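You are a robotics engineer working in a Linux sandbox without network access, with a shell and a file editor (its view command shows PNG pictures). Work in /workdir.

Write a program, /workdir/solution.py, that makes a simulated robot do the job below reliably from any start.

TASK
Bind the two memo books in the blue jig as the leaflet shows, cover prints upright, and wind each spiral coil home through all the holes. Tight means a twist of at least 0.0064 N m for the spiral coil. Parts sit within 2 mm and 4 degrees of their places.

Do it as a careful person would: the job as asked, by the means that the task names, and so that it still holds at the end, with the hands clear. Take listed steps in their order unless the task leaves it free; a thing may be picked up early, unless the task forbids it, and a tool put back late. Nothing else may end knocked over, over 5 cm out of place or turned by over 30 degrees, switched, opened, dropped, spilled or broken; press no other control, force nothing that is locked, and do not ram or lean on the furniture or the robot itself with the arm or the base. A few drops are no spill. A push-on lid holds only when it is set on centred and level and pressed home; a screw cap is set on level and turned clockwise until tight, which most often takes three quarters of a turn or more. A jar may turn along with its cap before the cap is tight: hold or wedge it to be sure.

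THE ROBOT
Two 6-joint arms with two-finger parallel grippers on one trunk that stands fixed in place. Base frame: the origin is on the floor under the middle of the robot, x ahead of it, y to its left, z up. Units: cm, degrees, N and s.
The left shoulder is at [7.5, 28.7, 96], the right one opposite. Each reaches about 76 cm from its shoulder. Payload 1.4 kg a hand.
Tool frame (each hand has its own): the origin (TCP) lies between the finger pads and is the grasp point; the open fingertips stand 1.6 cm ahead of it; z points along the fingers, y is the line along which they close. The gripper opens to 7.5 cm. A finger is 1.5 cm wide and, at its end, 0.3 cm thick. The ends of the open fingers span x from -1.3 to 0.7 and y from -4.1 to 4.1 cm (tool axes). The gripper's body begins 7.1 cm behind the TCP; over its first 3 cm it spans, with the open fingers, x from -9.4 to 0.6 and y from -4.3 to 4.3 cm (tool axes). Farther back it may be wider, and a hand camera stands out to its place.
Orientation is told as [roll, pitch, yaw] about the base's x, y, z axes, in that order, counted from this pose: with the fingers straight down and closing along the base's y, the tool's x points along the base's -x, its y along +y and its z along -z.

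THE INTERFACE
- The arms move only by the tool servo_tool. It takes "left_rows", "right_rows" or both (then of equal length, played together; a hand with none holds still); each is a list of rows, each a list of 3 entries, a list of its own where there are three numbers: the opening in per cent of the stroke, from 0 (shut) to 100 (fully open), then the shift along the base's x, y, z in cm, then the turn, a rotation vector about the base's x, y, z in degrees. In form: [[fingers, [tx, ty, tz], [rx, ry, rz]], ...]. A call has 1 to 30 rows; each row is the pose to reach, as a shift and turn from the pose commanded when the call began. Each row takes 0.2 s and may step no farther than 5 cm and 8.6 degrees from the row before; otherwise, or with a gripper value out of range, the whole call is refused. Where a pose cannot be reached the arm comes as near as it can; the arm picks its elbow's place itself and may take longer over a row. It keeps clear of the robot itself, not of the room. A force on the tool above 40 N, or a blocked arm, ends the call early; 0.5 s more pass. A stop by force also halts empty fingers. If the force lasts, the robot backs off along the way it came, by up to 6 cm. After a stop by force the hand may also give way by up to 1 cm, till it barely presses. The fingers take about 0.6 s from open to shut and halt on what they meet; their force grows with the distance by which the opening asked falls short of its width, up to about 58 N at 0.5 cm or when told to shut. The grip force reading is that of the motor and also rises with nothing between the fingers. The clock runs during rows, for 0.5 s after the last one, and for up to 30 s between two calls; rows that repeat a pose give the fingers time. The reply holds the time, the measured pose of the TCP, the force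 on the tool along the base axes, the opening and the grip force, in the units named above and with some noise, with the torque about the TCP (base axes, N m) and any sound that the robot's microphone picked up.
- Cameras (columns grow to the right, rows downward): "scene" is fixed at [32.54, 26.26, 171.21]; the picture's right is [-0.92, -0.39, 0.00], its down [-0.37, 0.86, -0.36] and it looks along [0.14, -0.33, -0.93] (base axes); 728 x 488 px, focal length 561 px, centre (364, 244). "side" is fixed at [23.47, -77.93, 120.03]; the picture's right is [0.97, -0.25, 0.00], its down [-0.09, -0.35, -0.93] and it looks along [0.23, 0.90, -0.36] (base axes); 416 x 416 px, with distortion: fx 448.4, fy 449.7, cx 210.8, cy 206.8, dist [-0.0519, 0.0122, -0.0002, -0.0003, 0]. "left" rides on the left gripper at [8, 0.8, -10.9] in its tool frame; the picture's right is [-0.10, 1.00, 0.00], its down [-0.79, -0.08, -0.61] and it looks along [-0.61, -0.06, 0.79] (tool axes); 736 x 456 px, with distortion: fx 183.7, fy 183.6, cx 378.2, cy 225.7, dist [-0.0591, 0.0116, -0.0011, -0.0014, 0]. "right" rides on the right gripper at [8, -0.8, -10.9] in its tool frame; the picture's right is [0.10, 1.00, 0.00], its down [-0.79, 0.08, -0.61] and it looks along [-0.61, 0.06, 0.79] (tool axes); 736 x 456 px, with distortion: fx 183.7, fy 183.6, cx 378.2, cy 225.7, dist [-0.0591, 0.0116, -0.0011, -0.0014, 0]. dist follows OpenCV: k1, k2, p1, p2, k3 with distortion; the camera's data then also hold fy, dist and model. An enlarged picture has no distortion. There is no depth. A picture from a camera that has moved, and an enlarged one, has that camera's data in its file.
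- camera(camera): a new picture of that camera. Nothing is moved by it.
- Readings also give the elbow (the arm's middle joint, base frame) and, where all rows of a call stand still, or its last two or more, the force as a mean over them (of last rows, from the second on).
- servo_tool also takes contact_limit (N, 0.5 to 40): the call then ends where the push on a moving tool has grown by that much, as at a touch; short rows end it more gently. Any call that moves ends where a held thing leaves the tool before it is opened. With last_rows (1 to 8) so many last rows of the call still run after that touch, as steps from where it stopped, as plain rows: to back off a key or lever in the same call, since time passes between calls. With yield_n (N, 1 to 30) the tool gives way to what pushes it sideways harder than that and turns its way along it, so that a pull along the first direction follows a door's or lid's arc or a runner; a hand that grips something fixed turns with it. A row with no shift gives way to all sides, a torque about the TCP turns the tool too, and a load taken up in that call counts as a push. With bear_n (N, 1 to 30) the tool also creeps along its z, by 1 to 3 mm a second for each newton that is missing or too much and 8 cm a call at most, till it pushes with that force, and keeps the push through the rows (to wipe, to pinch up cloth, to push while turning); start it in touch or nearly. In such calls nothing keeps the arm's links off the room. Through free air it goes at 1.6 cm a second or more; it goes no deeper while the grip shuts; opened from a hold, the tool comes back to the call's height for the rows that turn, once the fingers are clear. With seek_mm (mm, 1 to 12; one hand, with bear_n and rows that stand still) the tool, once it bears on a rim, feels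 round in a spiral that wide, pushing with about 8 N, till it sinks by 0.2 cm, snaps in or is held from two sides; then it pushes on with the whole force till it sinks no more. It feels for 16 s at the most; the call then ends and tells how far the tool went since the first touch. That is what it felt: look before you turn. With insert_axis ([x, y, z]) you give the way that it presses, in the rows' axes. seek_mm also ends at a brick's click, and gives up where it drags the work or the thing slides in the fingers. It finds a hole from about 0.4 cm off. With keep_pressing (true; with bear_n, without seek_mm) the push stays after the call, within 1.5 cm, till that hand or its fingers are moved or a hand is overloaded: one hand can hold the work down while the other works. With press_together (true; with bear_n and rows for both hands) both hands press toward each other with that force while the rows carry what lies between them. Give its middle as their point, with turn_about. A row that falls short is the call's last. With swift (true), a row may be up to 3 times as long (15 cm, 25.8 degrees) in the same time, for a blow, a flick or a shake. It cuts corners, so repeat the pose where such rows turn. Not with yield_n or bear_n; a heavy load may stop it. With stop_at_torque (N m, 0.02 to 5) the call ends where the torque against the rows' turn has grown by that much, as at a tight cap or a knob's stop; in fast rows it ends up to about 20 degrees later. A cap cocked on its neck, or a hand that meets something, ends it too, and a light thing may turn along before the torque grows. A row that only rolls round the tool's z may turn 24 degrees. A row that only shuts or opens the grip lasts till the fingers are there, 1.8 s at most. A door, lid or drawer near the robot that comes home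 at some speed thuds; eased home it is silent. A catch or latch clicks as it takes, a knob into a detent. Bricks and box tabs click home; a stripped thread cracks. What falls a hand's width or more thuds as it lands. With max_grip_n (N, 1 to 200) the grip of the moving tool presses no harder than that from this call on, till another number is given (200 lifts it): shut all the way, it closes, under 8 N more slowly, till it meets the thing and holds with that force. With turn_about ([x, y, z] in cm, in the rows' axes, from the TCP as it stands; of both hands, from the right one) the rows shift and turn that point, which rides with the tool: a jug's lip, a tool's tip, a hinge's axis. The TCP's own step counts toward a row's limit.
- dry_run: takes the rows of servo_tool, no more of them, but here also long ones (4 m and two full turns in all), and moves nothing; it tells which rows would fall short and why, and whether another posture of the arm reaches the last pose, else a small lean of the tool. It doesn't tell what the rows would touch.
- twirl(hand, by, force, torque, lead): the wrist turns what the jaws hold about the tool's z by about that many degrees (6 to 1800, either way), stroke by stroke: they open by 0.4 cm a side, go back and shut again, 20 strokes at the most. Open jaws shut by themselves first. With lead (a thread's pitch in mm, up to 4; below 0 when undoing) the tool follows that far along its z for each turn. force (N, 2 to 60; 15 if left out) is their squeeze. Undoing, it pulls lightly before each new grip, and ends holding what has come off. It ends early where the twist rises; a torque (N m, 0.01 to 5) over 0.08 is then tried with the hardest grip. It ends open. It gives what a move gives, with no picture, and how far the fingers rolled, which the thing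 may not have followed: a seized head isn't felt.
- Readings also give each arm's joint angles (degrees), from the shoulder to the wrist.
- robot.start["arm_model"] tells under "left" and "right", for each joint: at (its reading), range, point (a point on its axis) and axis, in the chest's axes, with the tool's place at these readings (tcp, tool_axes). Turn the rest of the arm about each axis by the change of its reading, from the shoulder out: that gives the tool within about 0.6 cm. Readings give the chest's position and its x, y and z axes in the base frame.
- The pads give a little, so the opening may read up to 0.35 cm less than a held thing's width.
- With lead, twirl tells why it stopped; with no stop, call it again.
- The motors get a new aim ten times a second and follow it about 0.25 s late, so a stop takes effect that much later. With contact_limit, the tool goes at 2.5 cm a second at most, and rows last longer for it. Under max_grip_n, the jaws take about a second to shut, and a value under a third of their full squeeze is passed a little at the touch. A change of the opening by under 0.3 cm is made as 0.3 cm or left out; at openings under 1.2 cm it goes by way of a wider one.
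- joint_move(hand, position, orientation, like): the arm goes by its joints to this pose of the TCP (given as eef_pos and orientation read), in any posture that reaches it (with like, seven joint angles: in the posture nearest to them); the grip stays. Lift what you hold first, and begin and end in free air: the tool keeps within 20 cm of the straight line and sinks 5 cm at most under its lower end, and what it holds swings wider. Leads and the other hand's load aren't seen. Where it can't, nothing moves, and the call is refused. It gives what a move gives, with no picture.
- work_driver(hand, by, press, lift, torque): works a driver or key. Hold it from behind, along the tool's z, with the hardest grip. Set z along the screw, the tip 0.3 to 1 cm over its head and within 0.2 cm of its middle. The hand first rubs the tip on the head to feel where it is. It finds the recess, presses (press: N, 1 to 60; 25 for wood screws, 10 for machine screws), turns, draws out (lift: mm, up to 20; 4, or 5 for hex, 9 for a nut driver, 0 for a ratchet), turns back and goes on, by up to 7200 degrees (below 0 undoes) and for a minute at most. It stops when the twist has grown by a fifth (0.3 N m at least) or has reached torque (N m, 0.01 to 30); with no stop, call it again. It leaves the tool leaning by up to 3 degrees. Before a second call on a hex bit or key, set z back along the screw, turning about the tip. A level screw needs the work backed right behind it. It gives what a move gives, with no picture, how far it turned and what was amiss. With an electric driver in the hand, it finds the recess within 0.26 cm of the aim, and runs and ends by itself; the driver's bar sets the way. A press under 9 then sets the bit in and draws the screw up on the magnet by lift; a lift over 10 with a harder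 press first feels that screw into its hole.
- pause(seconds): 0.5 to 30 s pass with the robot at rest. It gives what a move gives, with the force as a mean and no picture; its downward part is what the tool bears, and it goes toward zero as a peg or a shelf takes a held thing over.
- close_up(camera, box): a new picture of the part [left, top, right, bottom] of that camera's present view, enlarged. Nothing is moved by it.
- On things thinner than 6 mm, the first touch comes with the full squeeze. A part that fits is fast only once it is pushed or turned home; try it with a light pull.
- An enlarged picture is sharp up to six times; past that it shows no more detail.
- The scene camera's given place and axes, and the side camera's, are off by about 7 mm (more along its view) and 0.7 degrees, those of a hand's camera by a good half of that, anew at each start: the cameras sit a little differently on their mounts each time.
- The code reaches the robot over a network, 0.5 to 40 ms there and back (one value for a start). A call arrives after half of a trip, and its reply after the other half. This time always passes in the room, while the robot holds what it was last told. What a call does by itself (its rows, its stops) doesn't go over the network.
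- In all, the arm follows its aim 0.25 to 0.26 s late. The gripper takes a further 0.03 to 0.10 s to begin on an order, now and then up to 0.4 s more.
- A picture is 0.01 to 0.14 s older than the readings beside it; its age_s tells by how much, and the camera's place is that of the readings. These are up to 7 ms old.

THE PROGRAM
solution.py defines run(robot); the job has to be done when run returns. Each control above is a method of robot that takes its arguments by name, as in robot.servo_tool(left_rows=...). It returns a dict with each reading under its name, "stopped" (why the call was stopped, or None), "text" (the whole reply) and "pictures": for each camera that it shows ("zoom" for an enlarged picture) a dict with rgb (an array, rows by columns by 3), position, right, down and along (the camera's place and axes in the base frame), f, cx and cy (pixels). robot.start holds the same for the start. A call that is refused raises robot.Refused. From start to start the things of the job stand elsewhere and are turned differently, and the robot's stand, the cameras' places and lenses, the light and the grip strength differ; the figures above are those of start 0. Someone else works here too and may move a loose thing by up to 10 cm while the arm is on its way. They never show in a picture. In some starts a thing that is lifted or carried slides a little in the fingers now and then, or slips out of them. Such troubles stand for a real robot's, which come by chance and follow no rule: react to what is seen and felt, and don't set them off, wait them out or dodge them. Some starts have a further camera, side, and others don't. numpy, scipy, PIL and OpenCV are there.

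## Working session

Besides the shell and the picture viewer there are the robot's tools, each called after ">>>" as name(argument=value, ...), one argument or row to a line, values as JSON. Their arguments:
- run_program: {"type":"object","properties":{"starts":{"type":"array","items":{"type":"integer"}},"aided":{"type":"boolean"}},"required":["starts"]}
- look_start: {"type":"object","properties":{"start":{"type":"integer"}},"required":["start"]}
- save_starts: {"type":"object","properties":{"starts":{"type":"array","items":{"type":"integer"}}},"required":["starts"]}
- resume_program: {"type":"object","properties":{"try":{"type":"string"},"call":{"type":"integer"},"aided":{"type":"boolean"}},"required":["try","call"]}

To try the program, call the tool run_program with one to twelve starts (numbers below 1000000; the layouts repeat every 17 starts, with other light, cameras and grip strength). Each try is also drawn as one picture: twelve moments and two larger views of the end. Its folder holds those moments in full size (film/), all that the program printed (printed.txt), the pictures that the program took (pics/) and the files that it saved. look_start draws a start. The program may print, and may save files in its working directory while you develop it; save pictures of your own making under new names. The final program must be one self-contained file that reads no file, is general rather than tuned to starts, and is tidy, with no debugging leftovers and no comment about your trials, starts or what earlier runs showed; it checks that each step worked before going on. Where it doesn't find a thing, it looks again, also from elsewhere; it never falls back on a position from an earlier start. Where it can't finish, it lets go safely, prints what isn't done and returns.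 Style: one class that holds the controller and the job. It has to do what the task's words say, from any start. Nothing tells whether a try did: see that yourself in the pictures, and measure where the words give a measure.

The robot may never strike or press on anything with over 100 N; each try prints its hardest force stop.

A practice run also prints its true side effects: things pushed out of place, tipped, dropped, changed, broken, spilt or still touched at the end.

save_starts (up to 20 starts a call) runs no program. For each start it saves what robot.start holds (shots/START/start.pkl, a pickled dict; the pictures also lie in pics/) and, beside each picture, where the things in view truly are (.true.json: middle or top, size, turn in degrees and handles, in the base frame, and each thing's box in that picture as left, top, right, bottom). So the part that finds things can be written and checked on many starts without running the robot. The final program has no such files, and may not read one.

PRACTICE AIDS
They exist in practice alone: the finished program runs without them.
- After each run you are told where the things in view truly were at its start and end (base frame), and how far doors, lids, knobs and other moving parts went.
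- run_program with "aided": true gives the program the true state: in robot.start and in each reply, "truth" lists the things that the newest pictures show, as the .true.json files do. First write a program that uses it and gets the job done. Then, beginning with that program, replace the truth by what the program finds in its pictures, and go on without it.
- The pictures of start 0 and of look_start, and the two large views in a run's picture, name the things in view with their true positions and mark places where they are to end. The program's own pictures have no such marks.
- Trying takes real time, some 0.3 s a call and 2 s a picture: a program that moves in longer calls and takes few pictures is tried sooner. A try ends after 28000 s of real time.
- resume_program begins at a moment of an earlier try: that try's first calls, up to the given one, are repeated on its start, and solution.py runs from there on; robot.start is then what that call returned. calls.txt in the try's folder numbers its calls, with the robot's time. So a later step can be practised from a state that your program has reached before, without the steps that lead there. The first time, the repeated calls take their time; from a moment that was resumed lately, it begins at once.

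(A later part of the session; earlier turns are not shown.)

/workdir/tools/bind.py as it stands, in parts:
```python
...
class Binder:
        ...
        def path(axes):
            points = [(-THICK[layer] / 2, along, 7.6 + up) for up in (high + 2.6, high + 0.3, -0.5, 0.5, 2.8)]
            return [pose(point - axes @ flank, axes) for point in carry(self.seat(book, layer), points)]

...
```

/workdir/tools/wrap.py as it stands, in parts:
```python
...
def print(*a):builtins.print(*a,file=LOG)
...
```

>>> run_program(
  starts=[214,215,216,217,218,219,220,731,4242,90001],
)

```text
start 214: the program ran to its end; ended at 996 s after 524 calls; force stops 0; side effects: none; picture: runs/097_start214/film.png
truly, at the start (base frame, cm): back board middle [42.5, 27.4, 78.4], turned -106.0 degrees; squared block middle [39.1, 28.4, 78.4], turned -106.0 degrees; ruled block middle [35.6, 29.4, 78.4], turned -106.0 degrees; front cover middle [32.1, 30.3, 78.4], turned -106.0 degrees; back board middle [43.2, -5.5, 78.4], turned -87.0 degrees; squared block middle [39.6, -5.6, 78.4], turned -87.0 degrees; ruled block middle [36.0, -5.8, 78.4], turned -87.0 degrees; front cover middle [32.4, -6.0, 78.4], turned -87.0 degrees; spiral coil middle [37.7, 15.0, 80.1], turned -62.0 degrees; spiral coil middle [41.5, 8.0, 80.1], turned -62.0 degrees; sheet rack middle [37.3, 28.9, 75.3], turned -106.0 degrees; peg board middle [39.6, 11.5, 76.1], turned -62.0 degrees; type galley middle [41.5, -65.5, 74.4], turned -90.0 degrees; sheet rack middle [37.8, -5.7, 75.3], turned -87.0 degrees
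truly, at the end (base frame, cm): back board middle [52.3, 17.0, 79.4], turned -90.0 degrees; squared block middle [52.1, 17.0, 79.4], turned -90.0 degrees; ruled block middle [51.7, 17.0, 79.5], turned -90.0 degrees; front cover middle [51.4, 17.0, 79.6], turned -90.0 degrees; back board middle [52.4, 1.7, 79.3], turned -90.0 degrees; squared block middle [52.1, 1.6, 79.4], turned -90.0 degrees; ruled block middle [51.7, 1.6, 79.5], turned -90.0 degrees; front cover middle [51.4, 1.6, 79.6], turned -90.0 degrees; spiral coil middle [52.3, 23.3, 81.0], turned -61.0 degrees; spiral coil middle [52.3, 8.0, 81.0], turned -61.0 degrees; sheet rack middle [37.1, 29.0, 75.3], turned -105.0 degrees; sheet rack middle [37.6, -5.7, 75.3], turned -87.0 degrees; peg board middle [39.8, 11.4, 76.1], turned -63.0 degrees; parts bin middle [12.0, 64.0, 109.3], turned 0.0 degrees
Both books are bound.

start 215: the program ran to its end; ended at 999 s after 524 calls; force stops 0; side effects: none; picture: runs/097_start215/film.png
truly, at the start (base frame, cm): back board middle [46.8, 29.7, 78.4], turned -74.0 degrees; squared block middle [43.4, 28.7, 78.4], turned -74.0 degrees; ruled block middle [39.9, 27.7, 78.4], turned -74.0 degrees; front cover middle [36.5, 26.7, 78.4], turned -74.0 degrees; back board middle [44.5, -18.5, 78.4], turned -99.0 degrees; squared block middle [40.9, -18.0, 78.4], turned -99.0 degrees; ruled block middle [37.4, -17.4, 78.4], turned -99.0 degrees; front cover middle [33.8, -16.9, 78.4], turned -99.0 degrees; spiral coil middle [38.1, 1.9, 80.1], turned -127.0 degrees; spiral coil middle [33.3, -4.5, 80.1], turned -127.0 degrees; sheet rack middle [39.2, -17.7, 75.3], turned -99.0 degrees; peg board middle [35.7, -1.3, 76.1], turned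 -127.0 degrees; sheet rack middle [41.7, 28.1, 75.3], turned -74.0 degrees; leaflet middle [71.5, -5.3, 87.3], turned -87.0 degrees
truly, at the end (base frame, cm): back board middle [52.3, 12.1, 79.3], turned -90.0 degrees; squared block middle [52.1, 12.0, 79.4], turned -90.0 degrees; ruled block middle [51.7, 12.0, 79.5], turned -90.0 degrees; front cover middle [51.4, 12.0, 79.6], turned -90.0 degrees; back board middle [52.4, -3.3, 79.3], turned -90.0 degrees; squared block middle [52.1, -3.4, 79.4], turned -90.0 degrees; ruled block middle [51.7, -3.4, 79.5], turned -90.0 degrees; front cover middle [51.4, -3.4, 79.6], turned -90.0 degrees; spiral coil middle [52.3, 18.3, 81.0], turned -109.0 degrees; spiral coil middle [52.3, 3.0, 81.0], turned -79.0 degrees; sheet rack middle [38.8, -17.7, 75.3], turned -99.0 degrees; sheet rack middle [41.4, 28.1, 75.3], turned -73.0 degrees; peg board middle [35.7, -1.5, 76.1], turned -126.0 degrees; leaflet middle [71.5, -5.3, 87.3], turned -87.0 degrees; parts bin middle [12.0, 59.0, 109.3], turned 0.0 degrees
Both books are bound.

start 216: the program ran to its end; ended at 1031 s after 531 calls; force stops 0; side effects: none; picture: runs/097_start216/film.png
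truly, at the start (base frame, cm): back board middle [39.5, 26.6, 78.4], turned -96.0 degrees; squared block middle [35.9, 27.0, 78.4], turned -96.0 degrees; ruled block middle [32.3, 27.4, 78.4], turned -96.0 degrees; front cover middle [28.7, 27.7, 78.4], turned -96.0 degrees; back board middle [39.7, -26.0, 78.4], turned -100.0 degrees; squared block middle [36.2, -25.4, 78.4], turned -100.0 degrees; ruled block middle [32.6, -24.8, 78.4], turned -100.0 degrees; front cover middle [29.1, -24.2, 78.4], turned -100.0 degrees; spiral coil middle [36.0, -4.1, 80.1], turned -67.0 degrees; spiral coil middle [39.2, -11.4, 80.1], turned -67.0 degrees; peg board middle [37.6, -7.7, 76.1], turned -67.0 degrees; sheet rack middle [34.1, 27.2, 75.3], turned -96.0 degrees; sheet rack middle [34.4, -25.1, 75.3], turned -100.0 degrees; leaflet middle [64.6, 7.6, 87.3], turned -97.0 degrees
truly, at the end (base frame, cm): back board middle [47.4, 7.1, 79.3], turned -90.0 degrees; squared block middle [47.1, 7.0, 79.4], turned -90.0 degrees; ruled block middle [46.7, 7.0, 79.5], turned -90.0 degrees; front cover middle [46.4, 7.0, 79.6], turned -90.0 degrees; back board middle [47.4, -8.3, 79.3], turned -90.0 degrees; squared block middle [47.1, -8.4, 79.4], turned -90.0 degrees; ruled block middle [46.7, -8.4, 79.5], turned -90.0 degrees; front cover middle [46.4, -8.4, 79.6], turned -90.0 degrees; spiral coil middle [47.3, 13.3, 81.0], turned -50.0 degrees; spiral coil middle [47.3, -2.1, 81.0], turned -68.0 degrees; sheet rack middle [34.1, -25.1, 75.3], turned -101.0 degrees; sheet rack middle [33.9, 27.2, 75.3], turned -96.0 degrees; peg board middle [37.7, -7.4, 76.1], turned -66.0 degrees; leaflet middle [64.6, 7.6, 87.3], turned -97.0 degrees
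Both books are bound.

start 217: the program ran to its end; ended at 1032 s after 534 calls; force stops 0; side effects: none; picture: runs/097_start217/film.png
truly, at the start (base frame, cm): back board middle [48.3, 37.4, 78.4], turned -104.0 degrees; squared block middle [44.8, 38.3, 78.4], turned -104.0 degrees; ruled block middle [41.3, 39.2, 78.4], turned -104.0 degrees; front cover middle [37.8, 40.1, 78.4], turned -104.0 degrees; back board middle [44.2, -0.1, 78.4], turned -88.0 degrees; squared block middle [40.6, -0.3, 78.4], turned -88.0 degrees; ruled block middle [37.0, -0.4, 78.4], turned -88.0 degrees; front cover middle [33.4, -0.5, 78.4], turned -88.0 degrees; spiral coil middle [39.4, 21.9, 80.1], turned -105.0 degrees; spiral coil middle [37.4, 14.2, 80.1], turned -105.0 degrees; sheet rack middle [38.8, -0.4, 75.3], turned -88.0 degrees; peg board middle [38.4, 18.1, 76.1], turned -105.0 degrees; sheet rack middle [43.1, 38.7, 75.3], turned -104.0 degrees
truly, at the end (base frame, cm): back board middle [52.4, 22.1, 79.3], turned -90.0 degrees; squared block middle [52.1, 22.0, 79.4], turned -90.0 degrees; ruled block middle [51.7, 22.0, 79.5], turned -90.0 degrees; front cover middle [51.4, 22.0, 79.6], turned -90.0 degrees; back board middle [52.4, 6.7, 79.3], turned -90.0 degrees; squared block middle [52.1, 6.6, 79.4], turned -90.0 degrees; ruled block middle [51.7, 6.6, 79.5], turned -90.0 degrees; front cover middle [51.4, 6.7, 79.6], turned -90.0 degrees; spiral coil middle [52.3, 28.3, 81.0], turned -105.0 degrees; spiral coil middle [52.3, 13.0, 81.0], turned -104.0 degrees; sheet rack middle [38.4, -0.4, 75.3], turned -88.0 degrees; sheet rack middle [42.9, 38.8, 75.3], turned -103.0 degrees; peg board middle [38.6, 18.0, 76.1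], turned -106.0 degrees; parts bin middle [12.0, 69.0, 109.3], turned 0.0 degrees; leaflet middle [70.2, 14.9, 87.3], turned -97.0 degrees
Both books are bound.

start 218: the program ran to its end; ended at 1005 s after 520 calls; force stops 0; side effects: none; picture: runs/097_start218/film.png
truly, at the start (base frame, cm): back board middle [45.4, 23.3, 78.4], turned -101.0 degrees; squared block middle [41.9, 23.9, 78.4], turned -101.0 degrees; ruled block middle [38.3, 24.6, 78.4], turned -101.0 degrees; front cover middle [34.8, 25.3, 78.4], turned -101.0 degrees; back board middle [45.1, -12.4, 78.4], turned -93.0 degrees; squared block middle [41.5, -12.3, 78.4], turned -93.0 degrees; ruled block middle [37.9, -12.1, 78.4], turned -93.0 degrees; front cover middle [34.3, -11.9, 78.4], turned -93.0 degrees; spiral coil middle [44.0, 7.1, 80.1], turned -99.0 degrees; spiral coil middle [42.7, -0.8, 80.1], turned -99.0 degrees; sheet rack middle [40.1, 24.2, 75.3], turned -101.0 degrees; peg board middle [43.4, 3.1, 76.1], turned -99.0 degrees; type galley middle [41.5, -70.5, 74.4], turned -90.0 degrees; sheet rack middle [39.7, -12.2, 75.3], turned -93.0 degrees; leaflet middle [68.9, 13.0, 87.3], turned -99.0 degrees; parts bin middle [12.0, 59.0, 109.3], turned 0.0 degrees
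truly, at the end (base frame, cm): back board middle [52.4, 12.1, 79.3], turned -90.0 degrees; squared block middle [52.1, 12.0, 79.4], turned -90.0 degrees; ruled block middle [51.7, 12.0, 79.5], turned -90.0 degrees; front cover middle [51.4, 12.0, 79.6], turned -90.0 degrees; back board middle [52.4, -3.4, 79.3], turned -90.0 degrees; squared block middle [52.1, -3.4, 79.4], turned -90.0 degrees; ruled block middle [51.7, -3.4, 79.5], turned -90.0 degrees; front cover middle [51.4, -3.4, 79.6], turned -90.0 degrees; spiral coil middle [52.3, 18.3, 81.0], turned -103.0 degrees; spiral coil middle [52.3, 3.0, 81.0], turned -104.0 degrees; sheet rack middle [39.4, -12.2, 75.3], turned -94.0 degrees; sheet rack middle [39.6, 24.4, 75.3], turned -100.0 degrees; peg board middle [43.4, 3.4, 76.1], turned -99.0 degrees; leaflet middle [68.9, 13.0, 87.3], turned -99.0 degrees; parts bin middle [12.0, 59.0, 109.3], turned 0.0 degrees
Both books are bound.

start 219: the program ran to its end; ended at 1028 s after 524 calls; force stops 0; side effects: none; picture: runs/097_start219/film.png
truly, at the start (base frame, cm): back board middle [55.3, 24.1, 78.4], turned -65.0 degrees; squared block middle [52.0, 22.6, 78.4], turned -65.0 degrees; ruled block middle [48.8, 21.1, 78.4], turned -65.0 degrees; front cover middle [45.5, 19.6, 78.4], turned -65.0 degrees; back board middle [49.8, -17.4, 78.4], turned -81.0 degrees; squared block middle [46.2, -18.0, 78.4], turned -81.0 degrees; ruled block middle [42.7, -18.6, 78.4], turned -81.0 degrees; front cover middle [39.1, -19.1, 78.4], turned -81.0 degrees; spiral coil middle [41.6, 9.0, 80.1], turned -96.0 degrees; spiral coil middle [40.7, 1.1, 80.1], turned -96.0 degrees; sheet rack middle [44.4, -18.3, 75.3], turned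 -81.0 degrees; peg board middle [41.2, 5.0, 76.1], turned -96.0 degrees; sheet rack middle [50.4, 21.9, 75.3], turned -65.0 degrees; parts bin middle [22.0, 54.0, 109.3], turned 0.0 degrees
truly, at the end (base frame, cm): back board middle [62.4, 7.0, 79.3], turned -90.0 degrees; squared block middle [62.1, 7.0, 79.4], turned -90.0 degrees; ruled block middle [61.7, 7.0, 79.5], turned -90.0 degrees; front cover middle [61.4, 7.0, 79.6], turned -90.0 degrees; back board middle [62.4, -8.3, 79.3], turned -90.0 degrees; squared block middle [62.1, -8.4, 79.4], turned -90.0 degrees; ruled block middle [61.7, -8.4, 79.5], turned -90.0 degrees; front cover middle [61.4, -8.4, 79.6], turned -90.0 degrees; spiral coil middle [62.3, 13.4, 81.0], turned -47.0 degrees; spiral coil middle [62.3, -2.0, 81.0], turned -127.0 degrees; sheet rack middle [44.5, -18.3, 75.3], turned -82.0 degrees; peg board middle [41.5, 5.1, 76.1], turned -98.0 degrees; sheet rack middle [50.1, 21.7, 75.3], turned -65.0 degrees; leaflet middle [77.4, 6.4, 87.3], turned -81.0 degrees; parts bin middle [22.0, 54.0, 109.3], turned 0.0 degrees
Both books are bound.

start 220: the program ran to its end; ended at 1290 s after 653 calls; force stops 0; side effects: none; picture: runs/097_start220/film.png
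truly, at the start (base frame, cm): back board middle [43.5, 35.6, 78.4], turned -60.0 degrees; squared block middle [40.4, 33.8, 78.4], turned -60.0 degrees; ruled block middle [37.3, 32.0, 78.4], turned -60.0 degrees; front cover middle [34.1, 30.2, 78.4], turned -60.0 degrees; back board middle [40.2, -15.4, 78.4], turned -112.0 degrees; squared block middle [36.9, -14.0, 78.4], turned -112.0 degrees; ruled block middle [33.6, -12.7, 78.4], turned -112.0 degrees; front cover middle [30.2, -11.3, 78.4], turned -112.0 degrees; spiral coil middle [30.9, 18.9, 80.1], turned -56.0 degrees; spiral coil middle [35.3, 12.2, 80.1], turned -56.0 degrees; sheet rack middle [38.8, 32.9, 75.3], turned -60.0 degrees; sheet rack middle [35.2, -13.4, 75.3], turned -112.0 degrees; peg board middle [33.1, 15.5, 76.1], turned -56.0 degrees; parts bin middle [12.0, 64.0, 109.3], turned 0.0 degrees
truly, at the end (base frame, cm): back board middle [52.3, 17.0, 79.4], turned -91.0 degrees; squared block middle [52.0, 17.0, 79.4], turned -91.0 degrees; ruled block middle [51.6, 17.0, 79.5], turned -91.0 degrees; front cover middle [51.5, 17.1, 80.3], turned -91.0 degrees; back board middle [52.4, 1.6, 79.3], turned -90.0 degrees; squared block middle [52.1, 1.6, 79.4], turned -90.0 degrees; ruled block middle [51.7, 1.6, 79.5], turned -90.0 degrees; front cover middle [30.1, -11.3, 78.4], turned -112.0 degrees; spiral coil middle [30.9, 18.9, 80.1], turned -56.0 degrees; spiral coil middle [35.3, 12.2, 80.1], turned -56.0 degrees; sheet rack middle [35.1, -13.4, 75.3], turned -112.0 degrees; sheet rack middle [38.9, 33.0, 75.3], turned -59.0 degrees; peg board middle [33.1, 15.5, 76.1], turned -56.0 degrees; leaflet middle [70.0, 7.1, 87.3], turned -90.0 degrees; parts bin middle [12.0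, 64.0, 109.3], turned 0.0 degrees
Setback: a sheet of the left book isn't in its seat.
Setback: a sheet of the left book isn't in its seat.
Setback: a sheet of the left book isn't in its seat.
Stopped: a sheet of the left book isn't in its seat. Not done: laying the cover of the left book; laying the cover of the right book; binding the left book; binding the right book.

start 731: the program ran to its end; ended at 1008 s after 529 calls; force stops 0; side effects: none; picture: runs/097_start731/film.png
truly, at the start (base frame, cm): back board middle [53.2, 21.4, 78.4], turned -74.0 degrees; squared block middle [49.7, 20.4, 78.4], turned -74.0 degrees; ruled block middle [46.3, 19.4, 78.4], turned -74.0 degrees; front cover middle [42.8, 18.4, 78.4], turned -74.0 degrees; back board middle [50.0, -25.7, 78.4], turned -98.0 degrees; squared block middle [46.4, -25.2, 78.4], turned -98.0 degrees; ruled block middle [42.9, -24.7, 78.4], turned -98.0 degrees; front cover middle [39.3, -24.2, 78.4], turned -98.0 degrees; spiral coil middle [45.9, 0.1, 80.1], turned -77.0 degrees; spiral coil middle [47.7, -7.6, 80.1], turned -77.0 degrees; sheet rack middle [48.0, 19.9, 75.3], turned -74.0 degrees; sheet rack middle [44.6, -25.0, 75.3], turned -98.0 degrees; peg board middle [46.8, -3.8, 76.1], turned -77.0 degrees; parts bin middle [22.0, 54.0, 109.3], turned 0.0 degrees
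truly, at the end (base frame, cm): back board middle [62.4, 7.1, 79.3], turned -90.0 degrees; squared block middle [62.1, 7.0, 79.4], turned -90.0 degrees; ruled block middle [61.7, 7.0, 79.5], turned -90.0 degrees; front cover middle [61.4, 7.0, 79.6], turned -90.0 degrees; back board middle [62.4, -8.3, 79.3], turned -90.0 degrees; squared block middle [62.1, -8.4, 79.4], turned -90.0 degrees; ruled block middle [61.7, -8.4, 79.5], turned -90.0 degrees; front cover middle [61.4, -8.4, 79.6], turned -90.0 degrees; spiral coil middle [62.3, 13.4, 81.0], turned -76.0 degrees; spiral coil middle [62.3, -2.0, 81.0], turned -63.0 degrees; sheet rack middle [48.0, 19.9, 75.3], turned -73.0 degrees; sheet rack middle [44.5, -24.9, 75.3], turned -98.0 degrees; peg board middle [46.8, -3.6, 76.1], turned -76.0 degrees; parts bin middle [22.0, 54.0, 109.3], turned 0.0 degrees; leaflet middle [80.5, 5.0, 87.3], turned -91.0 degrees
Both books are bound.

start 4242: the program ran to its end; ended at 1023 s after 527 calls; force stops 0; side effects: none; picture: runs/097_start4242/film.png
truly, at the start (base frame, cm): back board middle [43.6, 29.9, 78.4], turned -88.0 degrees; squared block middle [40.0, 29.8, 78.4], turned -88.0 degrees; ruled block middle [36.4, 29.6, 78.4], turned -88.0 degrees; front cover middle [32.8, 29.5, 78.4], turned -88.0 degrees; back board middle [43.9, -19.1, 78.4], turned -86.0 degrees; squared block middle [40.3, -19.3, 78.4], turned -86.0 degrees; ruled block middle [36.8, -19.5, 78.4], turned -86.0 degrees; front cover middle [33.2, -19.8, 78.4], turned -86.0 degrees; spiral coil middle [41.0, 17.4, 80.1], turned -81.0 degrees; spiral coil middle [42.2, 9.5, 80.1], turned -81.0 degrees; sheet rack middle [38.2, 29.7, 75.3], turned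 -88.0 degrees; peg board middle [41.6, 13.4, 76.1], turned -81.0 degrees; sheet rack middle [38.6, -19.4, 75.3], turned -86.0 degrees; parts bin middle [17.0, 59.0, 109.3], turned 0.0 degrees
truly, at the end (base frame, cm): back board middle [57.4, 12.1, 79.3], turned -90.0 degrees; squared block middle [57.1, 12.0, 79.4], turned -90.0 degrees; ruled block middle [56.7, 12.0, 79.5], turned -90.0 degrees; front cover middle [56.4, 12.0, 79.6], turned -90.0 degrees; back board middle [57.4, -3.3, 79.3], turned -90.0 degrees; squared block middle [57.1, -3.4, 79.4], turned -90.0 degrees; ruled block middle [56.7, -3.4, 79.5], turned -90.0 degrees; front cover middle [56.4, -3.4, 79.6], turned -90.0 degrees; spiral coil middle [57.3, 18.3, 81.0], turned -80.0 degrees; spiral coil middle [57.3, 3.0, 81.0], turned -94.0 degrees; sheet rack middle [38.4, -19.5, 75.3], turned -87.0 degrees; sheet rack middle [38.2, 29.7, 75.3], turned -88.0 degrees; peg board middle [41.7, 13.4, 76.1], turned -81.0 degrees; parts bin middle [17.0, 59.0, 109.3], turned 0.0 degrees
Both books are bound.

start 90001: the program ran to its end; ended at 1049 s after 542 calls; force stops 0; side effects: none; picture: runs/097_start90001/film.png
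truly, at the start (base frame, cm): back board middle [43.8, 23.6, 78.4], turned -103.0 degrees; squared block middle [40.3, 24.4, 78.4], turned -103.0 degrees; ruled block middle [36.8, 25.3, 78.4], turned -103.0 degrees; front cover middle [33.3, 26.1, 78.4], turned -103.0 degrees; back board middle [45.8, -8.9, 78.4], turned -63.0 degrees; squared block middle [42.6, -10.5, 78.4], turned -63.0 degrees; ruled block middle [39.4, -12.1, 78.4], turned -63.0 degrees; front cover middle [36.2, -13.8, 78.4], turned -63.0 degrees; spiral coil middle [36.0, 10.2, 80.1], turned -119.0 degrees; spiral coil middle [32.2, 3.2, 80.1], turned -119.0 degrees; sheet rack middle [38.5, 24.8, 75.3], turned -103.0 degrees; peg board middle [34.1, 6.7, 76.1], turned -119.0 degrees; type galley middle [41.5, -65.5, 74.4], turned -90.0 degrees; sheet rack middle [41.0, -11.3, 75.3], turned -63.0 degrees; leaflet middle [70.2, 13.4, 87.3], turned -89.0 degrees
truly, at the end (base frame, cm): back board middle [52.4, 17.1, 79.3], turned -90.0 degrees; squared block middle [52.1, 17.0, 79.4], turned -90.0 degrees; ruled block middle [51.7, 17.0, 79.5], turned -90.0 degrees; front cover middle [51.4, 17.0, 79.6], turned -90.0 degrees; back board middle [52.4, 1.7, 79.3], turned -90.0 degrees; squared block middle [52.1, 1.6, 79.4], turned -90.0 degrees; ruled block middle [51.7, 1.6, 79.5], turned -90.0 degrees; front cover middle [51.4, 1.6, 79.6], turned -90.0 degrees; spiral coil middle [52.3, 23.3, 81.0], turned -104.0 degrees; spiral coil middle [52.3, 8.0, 81.0], turned -74.0 degrees; sheet rack middle [38.3, 24.9, 75.3], turned -103.0 degrees; sheet rack middle [40.9, -11.4, 75.3], turned -64.0 degrees; peg board middle [34.1, 6.4, 76.1], turned -119.0 degrees; leaflet middle [70.2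, 13.4, 87.3], turned -89.0 degrees; parts bin middle [12.0, 64.0, 109.3], turned 0.0 degrees
Both books are bound.
```

```bash
cd /workdir/runs; du -s * | sort -n | tail -5; du -sh 09[0-7]_* | head -5; du -sh 088_start*/* | head -12; df -h /workdir | tail -1; ls 097_start220/pics | wc -l; ls 097_start220/film; cat ../tools/fm.py; cat ../tools/wrap.py; cat ../tools/dev_solution.py
```

```text
1905848	088_start119
1906880	088_start109
1934028	094_start117
1937672	094_start125
2147928	088_start120
12M	090_start120
12M	091_start120
4.7M	092_start120
1.4G	093_start10
1.4G	093_start14
12K	088_start109/calls.txt
528K	088_start109/case001.pkl
460K	088_start109/case002.pkl
540K	088_start109/case003.pkl
604K	088_start109/case004.pkl
612K	088_start109/case005.pkl
444K	088_start109/case006.pkl
560K	088_start109/case007.pkl
656K	088_start109/case008.pkl
796K	088_start109/case009.pkl
824K	088_start109/case010.pkl
528K	088_start109/case011.pkl
/dev/vda        252G   67G   15G  83% /
316
00_0s.png
01_38s.png
02_94s.png
03_139s.png
04_197s.png
05_307s.png
06_426s.png
07_659s.png
08_773s.png
09_912s.png
10_1125s.png
11_1290s.png
import sys,glob,cv2,numpy as np
# fm.py run cols scale pattern|numbers...
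run=sorted(glob.glob(f'/workdir/runs/{sys.argv[1]}*'))[0];cols=int(sys.argv[2]);sc=float(sys.argv[3]);fs=[]
for a in sys.argv[4:]:
    if a.replace('-','').isdigit():
        r=[int(v) for v in a.split('-')];fs+=[f'{run}/fit{k:03d}.jpg' for k in range(r[0],r[-1]+1)]
    else:fs+=sorted(glob.glob(f'{run}/{a}'))
M=[]
for f in fs:
    im=cv2.imread(f)
    if im is None:continue
    k=min(736/im.shape[1],456/im.shape[0])*sc;im=cv2.resize(im,None,fx=k,fy=k,interpolation=cv2.INTER_AREA)
    m=np.zeros((int(456*sc)+2,int(736*sc)+2,3),'u1');m[:im.shape[0],:im.shape[1]]=im;M.append(m)
M+=[M[0]*0]*(-len(M)%cols)
cv2.imwrite('/workdir/v/a.png',np.vstack([np.hstack(M[i:i+cols]) for i in range(0,len(M),cols)]))
import pickle, time, os
import bind
from bind import *
np.set_printoptions(precision=2,suppress=True,linewidth=220)
LOG=open('log.txt','w',buffering=1)
import builtins
def print(*a):builtins.print(*a,file=LOG)
KEEP=('arms','things','slots','x','cov','taken','laid','pegged','n','k')
class Dbg(Binder):
    stale=False;n=0;k=0;cases=False;truthful=False;skew=0;J=None
    def __init__(s,robot,state=None):
        if state is None:super().__init__(robot)
        else:
            s.robot=robot;s.__dict__.update(pickle.load(open(state,'rb')));s.now.update(robot.start)
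    def call(s,name,**a):
        s.n+=1;r=super().call(name,**a)
        if r.get('stopped') or any(w in r['text'] for w in('sound','hear','thud','click','crack','microph')):print('   call',s.n,name,'STOP',r.get('stopped'),r['text'][-200:])
        for l in r['text'].split('\n'):
            if 'reach' in l or 'left the' in l or 'slip' in l:print('   call',s.n,name,'SHORT',l)
        return r
    def note(s,*a):
        if a[0]=='TROUBLE':builtins.print('call',s.n,*a)
        print('  ',*[np.round(v,2) if isinstance(v,(float,np.floating)) else v for v in a])
    def note_fit(s,view,body,T0,T,hiding,v,G,share,surprise,good):
        s.k+=1;im=((view.rgb/255.)**.75*255).astype('u1')
        if s.cases:pickle.dump(({**view.__dict__,'log':None,'soft':None,'rgb':cv2.imencode('.png',view.rgb)[1]},body,T0,T,hiding,s.search,next((n for n,t in s.things.items() if t.body is body),'other')),open(f'case{s.k:03d}.pkl','wb'))
        for TT,col in((T0,(255,255,0)),(T,(255,0,0) if good else (255,0,255))):
            for u,w in edge_points(view,body,TT,hiding,600 if TT is T else 150)[1]:cv2.circle(im,(int(round(u)),int(round(w))),1,col,-1)
        cv2.putText(im,str(s.k),(5,25),0,.9,(255,255,255),2)
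        cv2.imwrite(f'fit{s.k:03d}.jpg',im[...,::-1])
        name=next((n for n,t in s.things.items() if t.body is body),'other')
        print(f'   fit{s.k} {view.side[0]} {name}',v,'sd',np.sqrt(np.diag(np.linalg.inv(G+np.eye(6)*.05))),f'share {share:.2f} surprise {surprise:.0f}','' if good else 'BAD')
    def save(s):
        pickle.dump({k:v for k,v in s.__dict__.items() if k not in('robot','note_fit') and not callable(v)}|{'now':{k:v for k,v in s.now.items() if k!='pictures'}},open(f'state{s.n}.pkl','wb'))
    def mark(s,what,side):
        print(f'== {what} {side} call {s.n} t={s.now["time"]}');s.save()
        if what=='try' and 'truth' in s.now:print('      true',s.sheets(side))
    def sheets(s,side):
        J=np.r_[np.round((s.where('jig')[:2,3]-(2,-.5))/5)*5+(2,-.5),74];T=pose(J)@station(1 if side=='left' else 0)
        b=carry(inverse(s.trough(side))@s.where(side+' load'),(0,0,3.8))-[0,6.4,3.8]
        for t in s.now.get('truth',[]):
            c=carry(inverse(T),t['centre'])-[0,6.4,3.8]
            if t['name']==('back board','squared block','ruled block','front cover')[s.laid[side]] and abs(c[0])<5 and abs(c[1])<4:return c,'belief',b
    def peek(s,what,side,name='jig'):
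        v=s.picture(OTHER[side],carry(s.trough(side),box((-2,1),(-1,15),(0,12))),1)
        cv2.imwrite(f'peek{s.n:03d}_{what}.jpg',v.rgb[...,::-1])
        J=s.where('jig')[:3,3]
        for t in s.now.get('truth',[]):
            if np.abs(np.array(t['centre'][:2])-s.trough(side)[:2,3]-[0,7]).max()<8:print('      truth',t['name'],t['centre'],t.get('yaw'),t.get('tilt'))
    def snap(s,side,name,points,border=1.):
        v=s.picture(side,points,border);cv2.imwrite(name+'.png',v.rgb[...,::-1])
        pickle.dump((v,s.camera(side),s.tool(side),{n:s.where(n) for n in s.things},s.now.get('truth')),open(name+'.pkl','wb'));return v
    def truth(s,word='coil'):
        for t in s.now.get('truth',[]):
            if word in t['name']:print('      truth',{k:v for k,v in t.items() if k!='box'})
    def fix(s):
        for n,a in s.arms.items():
            a.stuck=getattr(a,'stuck',np.zeros(6))
            if not hasattr(a,'links'):a.read=None;a.links=s.motors(n)
        s.doubted=getattr(s,'doubted',set())
        for t in s.things.values():
            if not hasattr(t.body,'wire'):t.body.wire=0
            if not hasattr(t.body,'plain'):t.body.plain=len(t.body.planes)<2
        for n in SIDES:
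            t=s.things.get(n+' load')
            if t and not t.body.wire:t.body=solid(sheet_parts(n,s.laid[n]),.09,True)
        return s
    def tr(s,tag,side='left',pic=False):
        if pic:s.peek2(tag,side)
        y=s.trough(side)[1,3]+7;o=''
        for t in s.now.get('truth',[]):
            if abs(t['centre'][1]-y-(6 if 'coil' in t['name'] else 0))<4 and t['centre'][0]>s.trough(side)[0,3]-4 and t['name'] in('spiral coil','front cover','back board'):o+=f" {t['name'][:2]} {t['centre']} {t['yaw']} {t['tilt']}"
        print(tag,s.n,o,'| F',s.now[side+'_ft_force'],'w',s.now[side+'_opening'],s.now[side+'_gripper_force'])
    def peek2(s,tag,side):
        v=s.picture(OTHER[side],carry(s.trough(side),box((-2,1),(8,15),(0,17))),1)
        cv2.imwrite(f'peek{s.n:03d}_{tag}.jpg',v.rgb[...,::-1])
    def rel(s,side='left',J=None):
        if 'truth' not in s.now:return ''
        J=np.r_[np.round((s.where('jig')[:2,3]-(2,-.5))/5)*5+(2,-.5),74] if s.J is None else s.J
        """true coil bottom in the true trough frame (assuming it leans as the trough)"""
        T=pose(J)@station(1 if side=='left' else 0);o=''
        for t in s.now.get('truth',[]):
            c=carry(inverse(T),t['centre'])
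            if t['name']=='spiral coil' and abs(c[1]-12.75)<4 and abs(c[0])<4:o+=f"coil {c-4.9*Z} yaw {t['yaw']} tilt {t['tilt']}"
        for t in s.now.get('truth',[]):
            c=carry(inverse(T),t['centre'])
            if t['name'] in('back board','front cover') and abs(c[1]-6.4)<4 and abs(c[0])<4:o+=f" | {t['name'][0]} {c-[0,6.35,3.8]} {t['tilt']}"
        return o
    def tr(s,tag,side='left',hand='left',pic=True):
        if pic:s.peek2(tag,side,hand)
        b=gap(s.trough(side),s.where(hand+' load')) if hand+' load' in s.things else ''
        print(f'{tag:8s}',s.n,s.rel(side),'\n        belief',b,'F',s.now[hand+'_ft_force'],'w',s.now[hand+'_opening'])
    def peek2(s,tag,side,hand='left'):
        v=s.picture(OTHER[hand],carry(s.trough(side),box((-2,1),(10,15),(4,12))),1)
        cv2.imwrite(f'peek{s.n:03d}_{tag}.jpg',v.rgb[...,::-1])
    def at(s,up,az,x=-.62,y=12.8,side='left',hand='left'):
        C=inverse(s.tool(hand))@s.where(hand+' load');f=C[:3,:3].T@Z;az0=np.degrees(np.arctan2(f[1],f[0]))
        return s.trough(side)@pose((x,y,7.6+up),turn(Z*(az-az0)))@inverse(C)
    def tip(s,hand='left'):return (inverse(s.tool(hand))@s.where(hand+' load'))[:3,3]
    def true(s,name,side='left',hand='left',pic=True):
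        if pic:s.picture(hand,carry(s.trough(side),box((-2,1),(0,15),(0,12))),1)
        T=pose(s.J)@station(1 if side=='left' else 0)
        for t in s.now.get('truth',[]):
            c=carry(inverse(T),t['centre'])
            if t['name']==name and abs(c[0])<4 and abs(c[1]-(12.75 if 'coil' in name else 6.4))<4:
                return np.r_[c-([0,0,4.9] if 'coil' in name else [0,6.35,3.8]),t['yaw'],t['tilt']]
        return np.zeros(5)*np.nan
    offsets=[(0,0),(-.12,0),(0,.12),(.12,0),(0,-.12),(0,0),(-.12,.12),(.12,.12),(.12,-.12),(-.12,-.12),(-.24,0),(.24,0),(0,.24),(0,-.24)]
    def probe(s,side,book,aimed,tip):
        if s.truthful:s.call('camera',camera=OTHER[side])
        print('   rake',s.n,aimed,tip,s.rel(book))
    def probe2(s,side,book,down):
        if 'truth' in s.now and down==0:s.picture(side,carry(s.trough(book),box((-2,1),(10,15),(4,12))),1)
        print('   wind',s.n,'down %.2f'%down,s.rel(book))
    def note_ends(s,view,place,heights,others,evidence,best,score):
        s.k+=1;pickle.dump((view,place,heights,others,s.now.get('truth')),open(f'ends{s.k:03d}.pkl','wb'));im=((view.rgb/255.)**.75*255).astype('u1')
        for p,k,h in zip(project(view,carry(place,helix(heights))),evidence,heights):
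            if k:cv2.circle(im,tuple(np.round(p).clip(-9,999).astype(int).tolist()),1,(0,255,0) if k>0 else (255,0,0) if k<-.2 else (0,0,255),-1)
        cv2.imwrite(f'fit{s.k:03d}.jpg',im[...,::-1]);print(f'   ends{s.k}',best[[0,-1]],'score %.0f'%score)
import sys; sys.path.insert(0,'/workdir/tools')
from wrap import *
def run(robot):
    d=Dbg(robot);d.cases=True;d.work()
```

View /workdir/runs/097_start220/film.png

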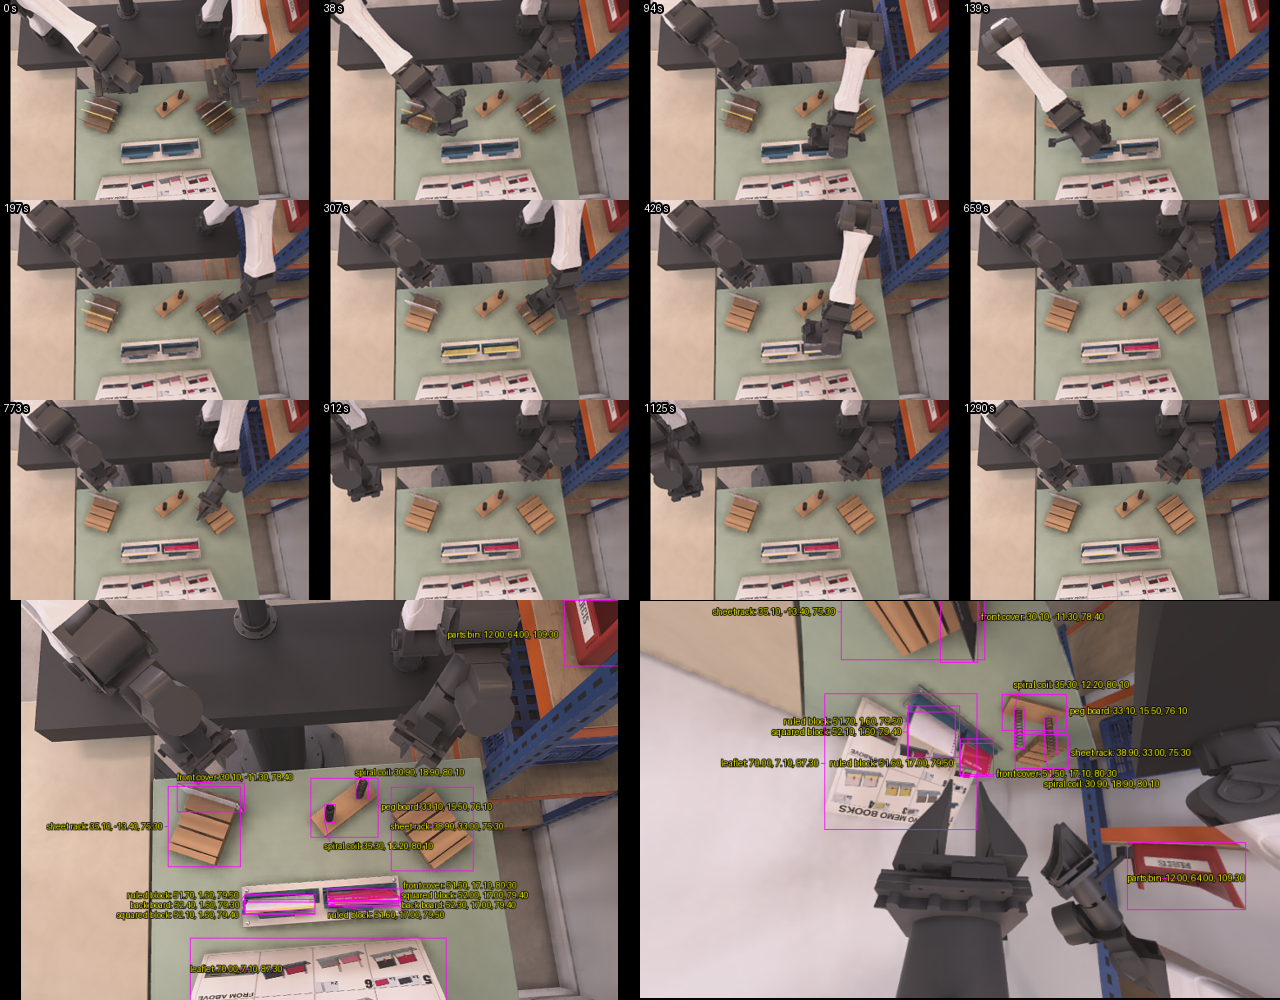

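```bash
cd /workdir/runs; rm -f 0[0-8][0-9]_*/ends*.pkl; du -sh 094_start117/* | sort -h | tail -8; python3 - <<'E'
import glob,collections,os
c=collections.Counter()
for f in glob.glob('/workdir/runs/*/*'):
    if os.path.isfile(f):c[''.join(ch for ch in os.path.basename(f) if not ch.isdigit())]+=os.path.getsize(f)
print([(k,round(v/1e9,1)) for k,v in c.most_common(8)])
E
ls 097_start220/pics | grep png | tr '\n' ' '; grep -n "close_up\|camera" 097_start220/calls.txt | awk '{printf "%s %s; ", $1,$2}'
```

```text
18M	094_start117/state76.pkl
18M	094_start117/state82.pkl
18M	094_start117/state87.pkl
18M	094_start117/state88.pkl
18M	094_start117/state90.pkl
18M	094_start117/state96.pkl
18M	094_start117/state98.pkl
72M	094_start117/pics
[('state.pkl', 49.3), ('case.pkl', 9.0), ('ends.pkl', 1.7), ('fit.jpg', 1.2), ('w.pkl', 0.2), ('film.png', 0.2), ('r.pkl', 0.1), ('f_left.pkl', 0.0)]
000_left.png 000_right.png 000_scene.png 000_side.png 002_right.png 004_zoom.png 007_left.png 009_zoom.png 011_left.png 013_zoom.png 016_left.png 018_zoom.png 021_zoom.png 024_left.png 026_zoom.png 029_right.png 032_zoom.png 034_zoom.png 037_right.png 039_zoom.png 043_left.png 046_zoom.png 051_zoom.png 053_zoom.png 064_zoom.png 066_zoom.png 069_zoom.png 071_zoom.png 076_zoom.png 078_zoom.png 085_zoom.png 092_zoom.png 095_zoom.png 098_zoom.png 106_zoom.png 109_zoom.png 111_zoom.png 113_zoom.png 121_zoom.png 123_zoom.png 131_zoom.png 137_zoom.png 140_zoom.png 142_zoom.png 153_zoom.png 155_zoom.png 157_zoom.png 159_zoom.png 165_zoom.png 167_zoom.png 174_zoom.png 180_zoom.png 183_zoom.png 185_zoom.png 194_zoom.png 196_zoom.png 199_zoom.png 201_zoom.png 205_zoom.png 207_zoom.png 214_zoom.png 220_zoom.png 223_zoom.png 225_zoom.png 232_zoom.png 234_zoom.png 236_zoom.png 238_zoom.png 244_zoom.png 247_zoom.png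 253_zoom.png 259_zoom.png 262_zoom.png 264_zoom.png 272_zoom.png 274_zoom.png 276_zoom.png 278_zoom.png 286_zoom.png 288_zoom.png 294_zoom.png 300_zoom.png 303_zoom.png 305_zoom.png 312_zoom.png 314_zoom.png 317_zoom.png 319_zoom.png 324_zoom.png 326_zoom.png 332_zoom.png 338_zoom.png 340_zoom.png 344_zoom.png 355_zoom.png 361_zoom.png 363_zoom.png 367_zoom.png 377_zoom.png 382_zoom.png 385_zoom.png 389_zoom.png 400_zoom.png 405_zoom.png 407_zoom.png 411_zoom.png 423_zoom.png 435_zoom.png 440_zoom.png 442_zoom.png 446_zoom.png 455_zoom.png 460_zoom.png 462_zoom.png 467_zoom.png 475_zoom.png 480_zoom.png 483_zoom.png 487_zoom.png 495_zoom.png 500_zoom.png 503_zoom.png 507_zoom.png 517_zoom.png 529_zoom.png 534_zoom.png 536_zoom.png 540_zoom.png 549_zoom.png 554_zoom.png 556_zoom.png 560_zoom.png 569_zoom.png 574_zoom.png 576_zoom.png 580_zoom.png 590_zoom.png 595_zoom.png 597_zoom.png 601_zoom.png 612_zoom.png 624_zoom.png 629_zoom.png 631_zoom.png 635_zoom.png 644_zoom.png 649_zoom.png 651_zoom.png 655_zoom.png 662_zoom.png 668_zoom.png 670_zoom.png 674_zoom.png 681_zoom.png 686_zoom.png 688_zoom.png 692_zoom.png 701_zoom.png 2:2 2.6; 4:4 3.6; 6:6 7.0; 8:8 8.0; 10:10 9.7; 12:12 10.9; 14:14 16.2; 16:16 19.9; 18:18 21.3; 20:20 26.8; 22:22 28.5; 24:24 32.4; 26:26 37.7; 28:28 39.1; 30:30 45.1; 32:32 46.6; 35:35 54.9; 37:37 56.3; 41:41 66.7; 43:43 68.6; 52:52 83.5; 54:54 84.6; 56:56 86.8; 58:58 87.9; 62:62 94.5; 64:64 95.6; 70:70 105.4; 75:75 117.0; 78:78 122.1; 80:80 124.0; 87:87 137.7; 89:89 138.8; 91:91 140.9; 93:93 142.0; 100:100 152.1; 102:102 153.2; 108:108 163.1; 113:113 175.6; 116:116 181.9; 118:118 183.7; 127:127 199.4; 129:129 200.4; 131:131 202.4; 133:133 203.7; 138:138 211.1; 140:140 212.2; 146:146 221.8; 151:151 233.4; 154:154 238.5; 156:156 240.3; 164:164 256.2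; 166:166 257.4; 168:168 259.3; 170:170 260.6; 174:174 267.1; 176:176 268.2; 182:182 278.1; 187:187 290.4; 190:190 295.2; 192:192 297.1; 198:198 309.4; 200:200 310.4; 202:202 312.3; 204:204 313.5; 210:210 322.3; 212:212 323.5; 218:218 333.3; 223:223 345.2; 226:226 350.1; 228:228 352.0; 235:235 366.8; 237:237 367.9; 239:239 369.7; 241:241 370.9; 248:248 380.7; 250:250 381.9; 256:256 390.9; 261:261 403.0; 264:264 407.4; 266:266 409.2; 273:273 422.7; 275:275 423.8; 277:277 425.7; 279:279 426.8; 284:284 434.2; 286:286 435.4; 292:292 445.4; 297:297 457.0; 299:299 462.6; 303:303 469.9; 313:313 493.7; 318:318 505.2; 320:320 510.8; 324:324 518.3; 333:333 540.8; 338:338 552.5; 340:340 558.1; 344:344 565.4; 354:354 589.2; 359:359 600.7; 361:361 606.4; 365:365 613.9; 376:376 638.8; 387:387 663.2; 392:392 674.9; 394:394 680.5; 398:398 688.1; 406:406 709.5; 411:411 721.0; 413:413 726.7; 417:417 734.3; 425:425 755.7; 430:430 767.3; 432:432 773.0; 436:436 780.5; 444:444 801.9; 449:449 813.4; 451:451 819.0; 455:455 826.2; 465:465 850.0; 476:476 873.8; 481:481 885.2; 483:483 890.8; 487:487 898.1; 495:495 919.4; 500:500 931.2; 502:502 936.8; 506:506 944.1; 514:514 965.9; 519:519 977.5; 521:521 983.1; 525:525 990.6; 534:534 1013.5; 539:539 1025.4; 541:541 1031.0; 545:545 1038.4; 556:556 1063.3; 567:567 1087.0; 572:572 1098.5; 574:574 1104.0; 578:578 1111.3; 586:586 1132.7; 591:591 1144.2; 593:593 1149.8; 597:597 1157.1; 604:604 1177.3; 609:609 1189.0; 611:611 1194.5; 615:615 1201.8; 622:622 1222.2; 627:627 1233.8; 629:629 1239.3; 633:633 1246.6; 641:641 1268.3; 
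```

```bash
cd /workdir/runs; rm -f 0[0-7][0-9]_*/state*.pkl 08[0-7]_*/state*.pkl 088_*/state*.pkl 093_*/state*.pkl; df -h /workdir | tail -1; cat > /workdir/tools/pm.py <<'E'
import sys,glob,cv2,numpy as np
# pm.py rundir cols w h numbers...
d=sorted(glob.glob(f'/workdir/runs/{sys.argv[1]}*'))[0];cols=int(sys.argv[2]);W,H=int(sys.argv[3]),int(sys.argv[4]);M=[]
for a in sys.argv[5:]:
    f=glob.glob(f'{d}/pics/{int(a):03d}_*.png')[0];im=cv2.imread(f)[::-1,::-1];im=((im/255.)**.75*255).astype('u1')
    k=min(W/im.shape[1],H/im.shape[0]);im=cv2.resize(im,None,fx=k,fy=k,interpolation=cv2.INTER_AREA)
    m=np.zeros((H+2,W+2,3),'u1');m[:im.shape[0],:im.shape[1]]=im;cv2.putText(m,a,(4,18),0,.6,(0,255,255),2);M.append(m)
M+=[M[0]*0]*(-len(M)%cols)
cv2.imwrite('/workdir/v/a.png',np.vstack([np.hstack(M[i:i+cols]) for i in range(0,len(M),cols)]))
E
python3 /workdir/tools/pm.py 097_start220 3 600 400 76 78 92 180 259 324 326 338 344
```

```text
/dev/vda        252G   28G   54G  35% /
```

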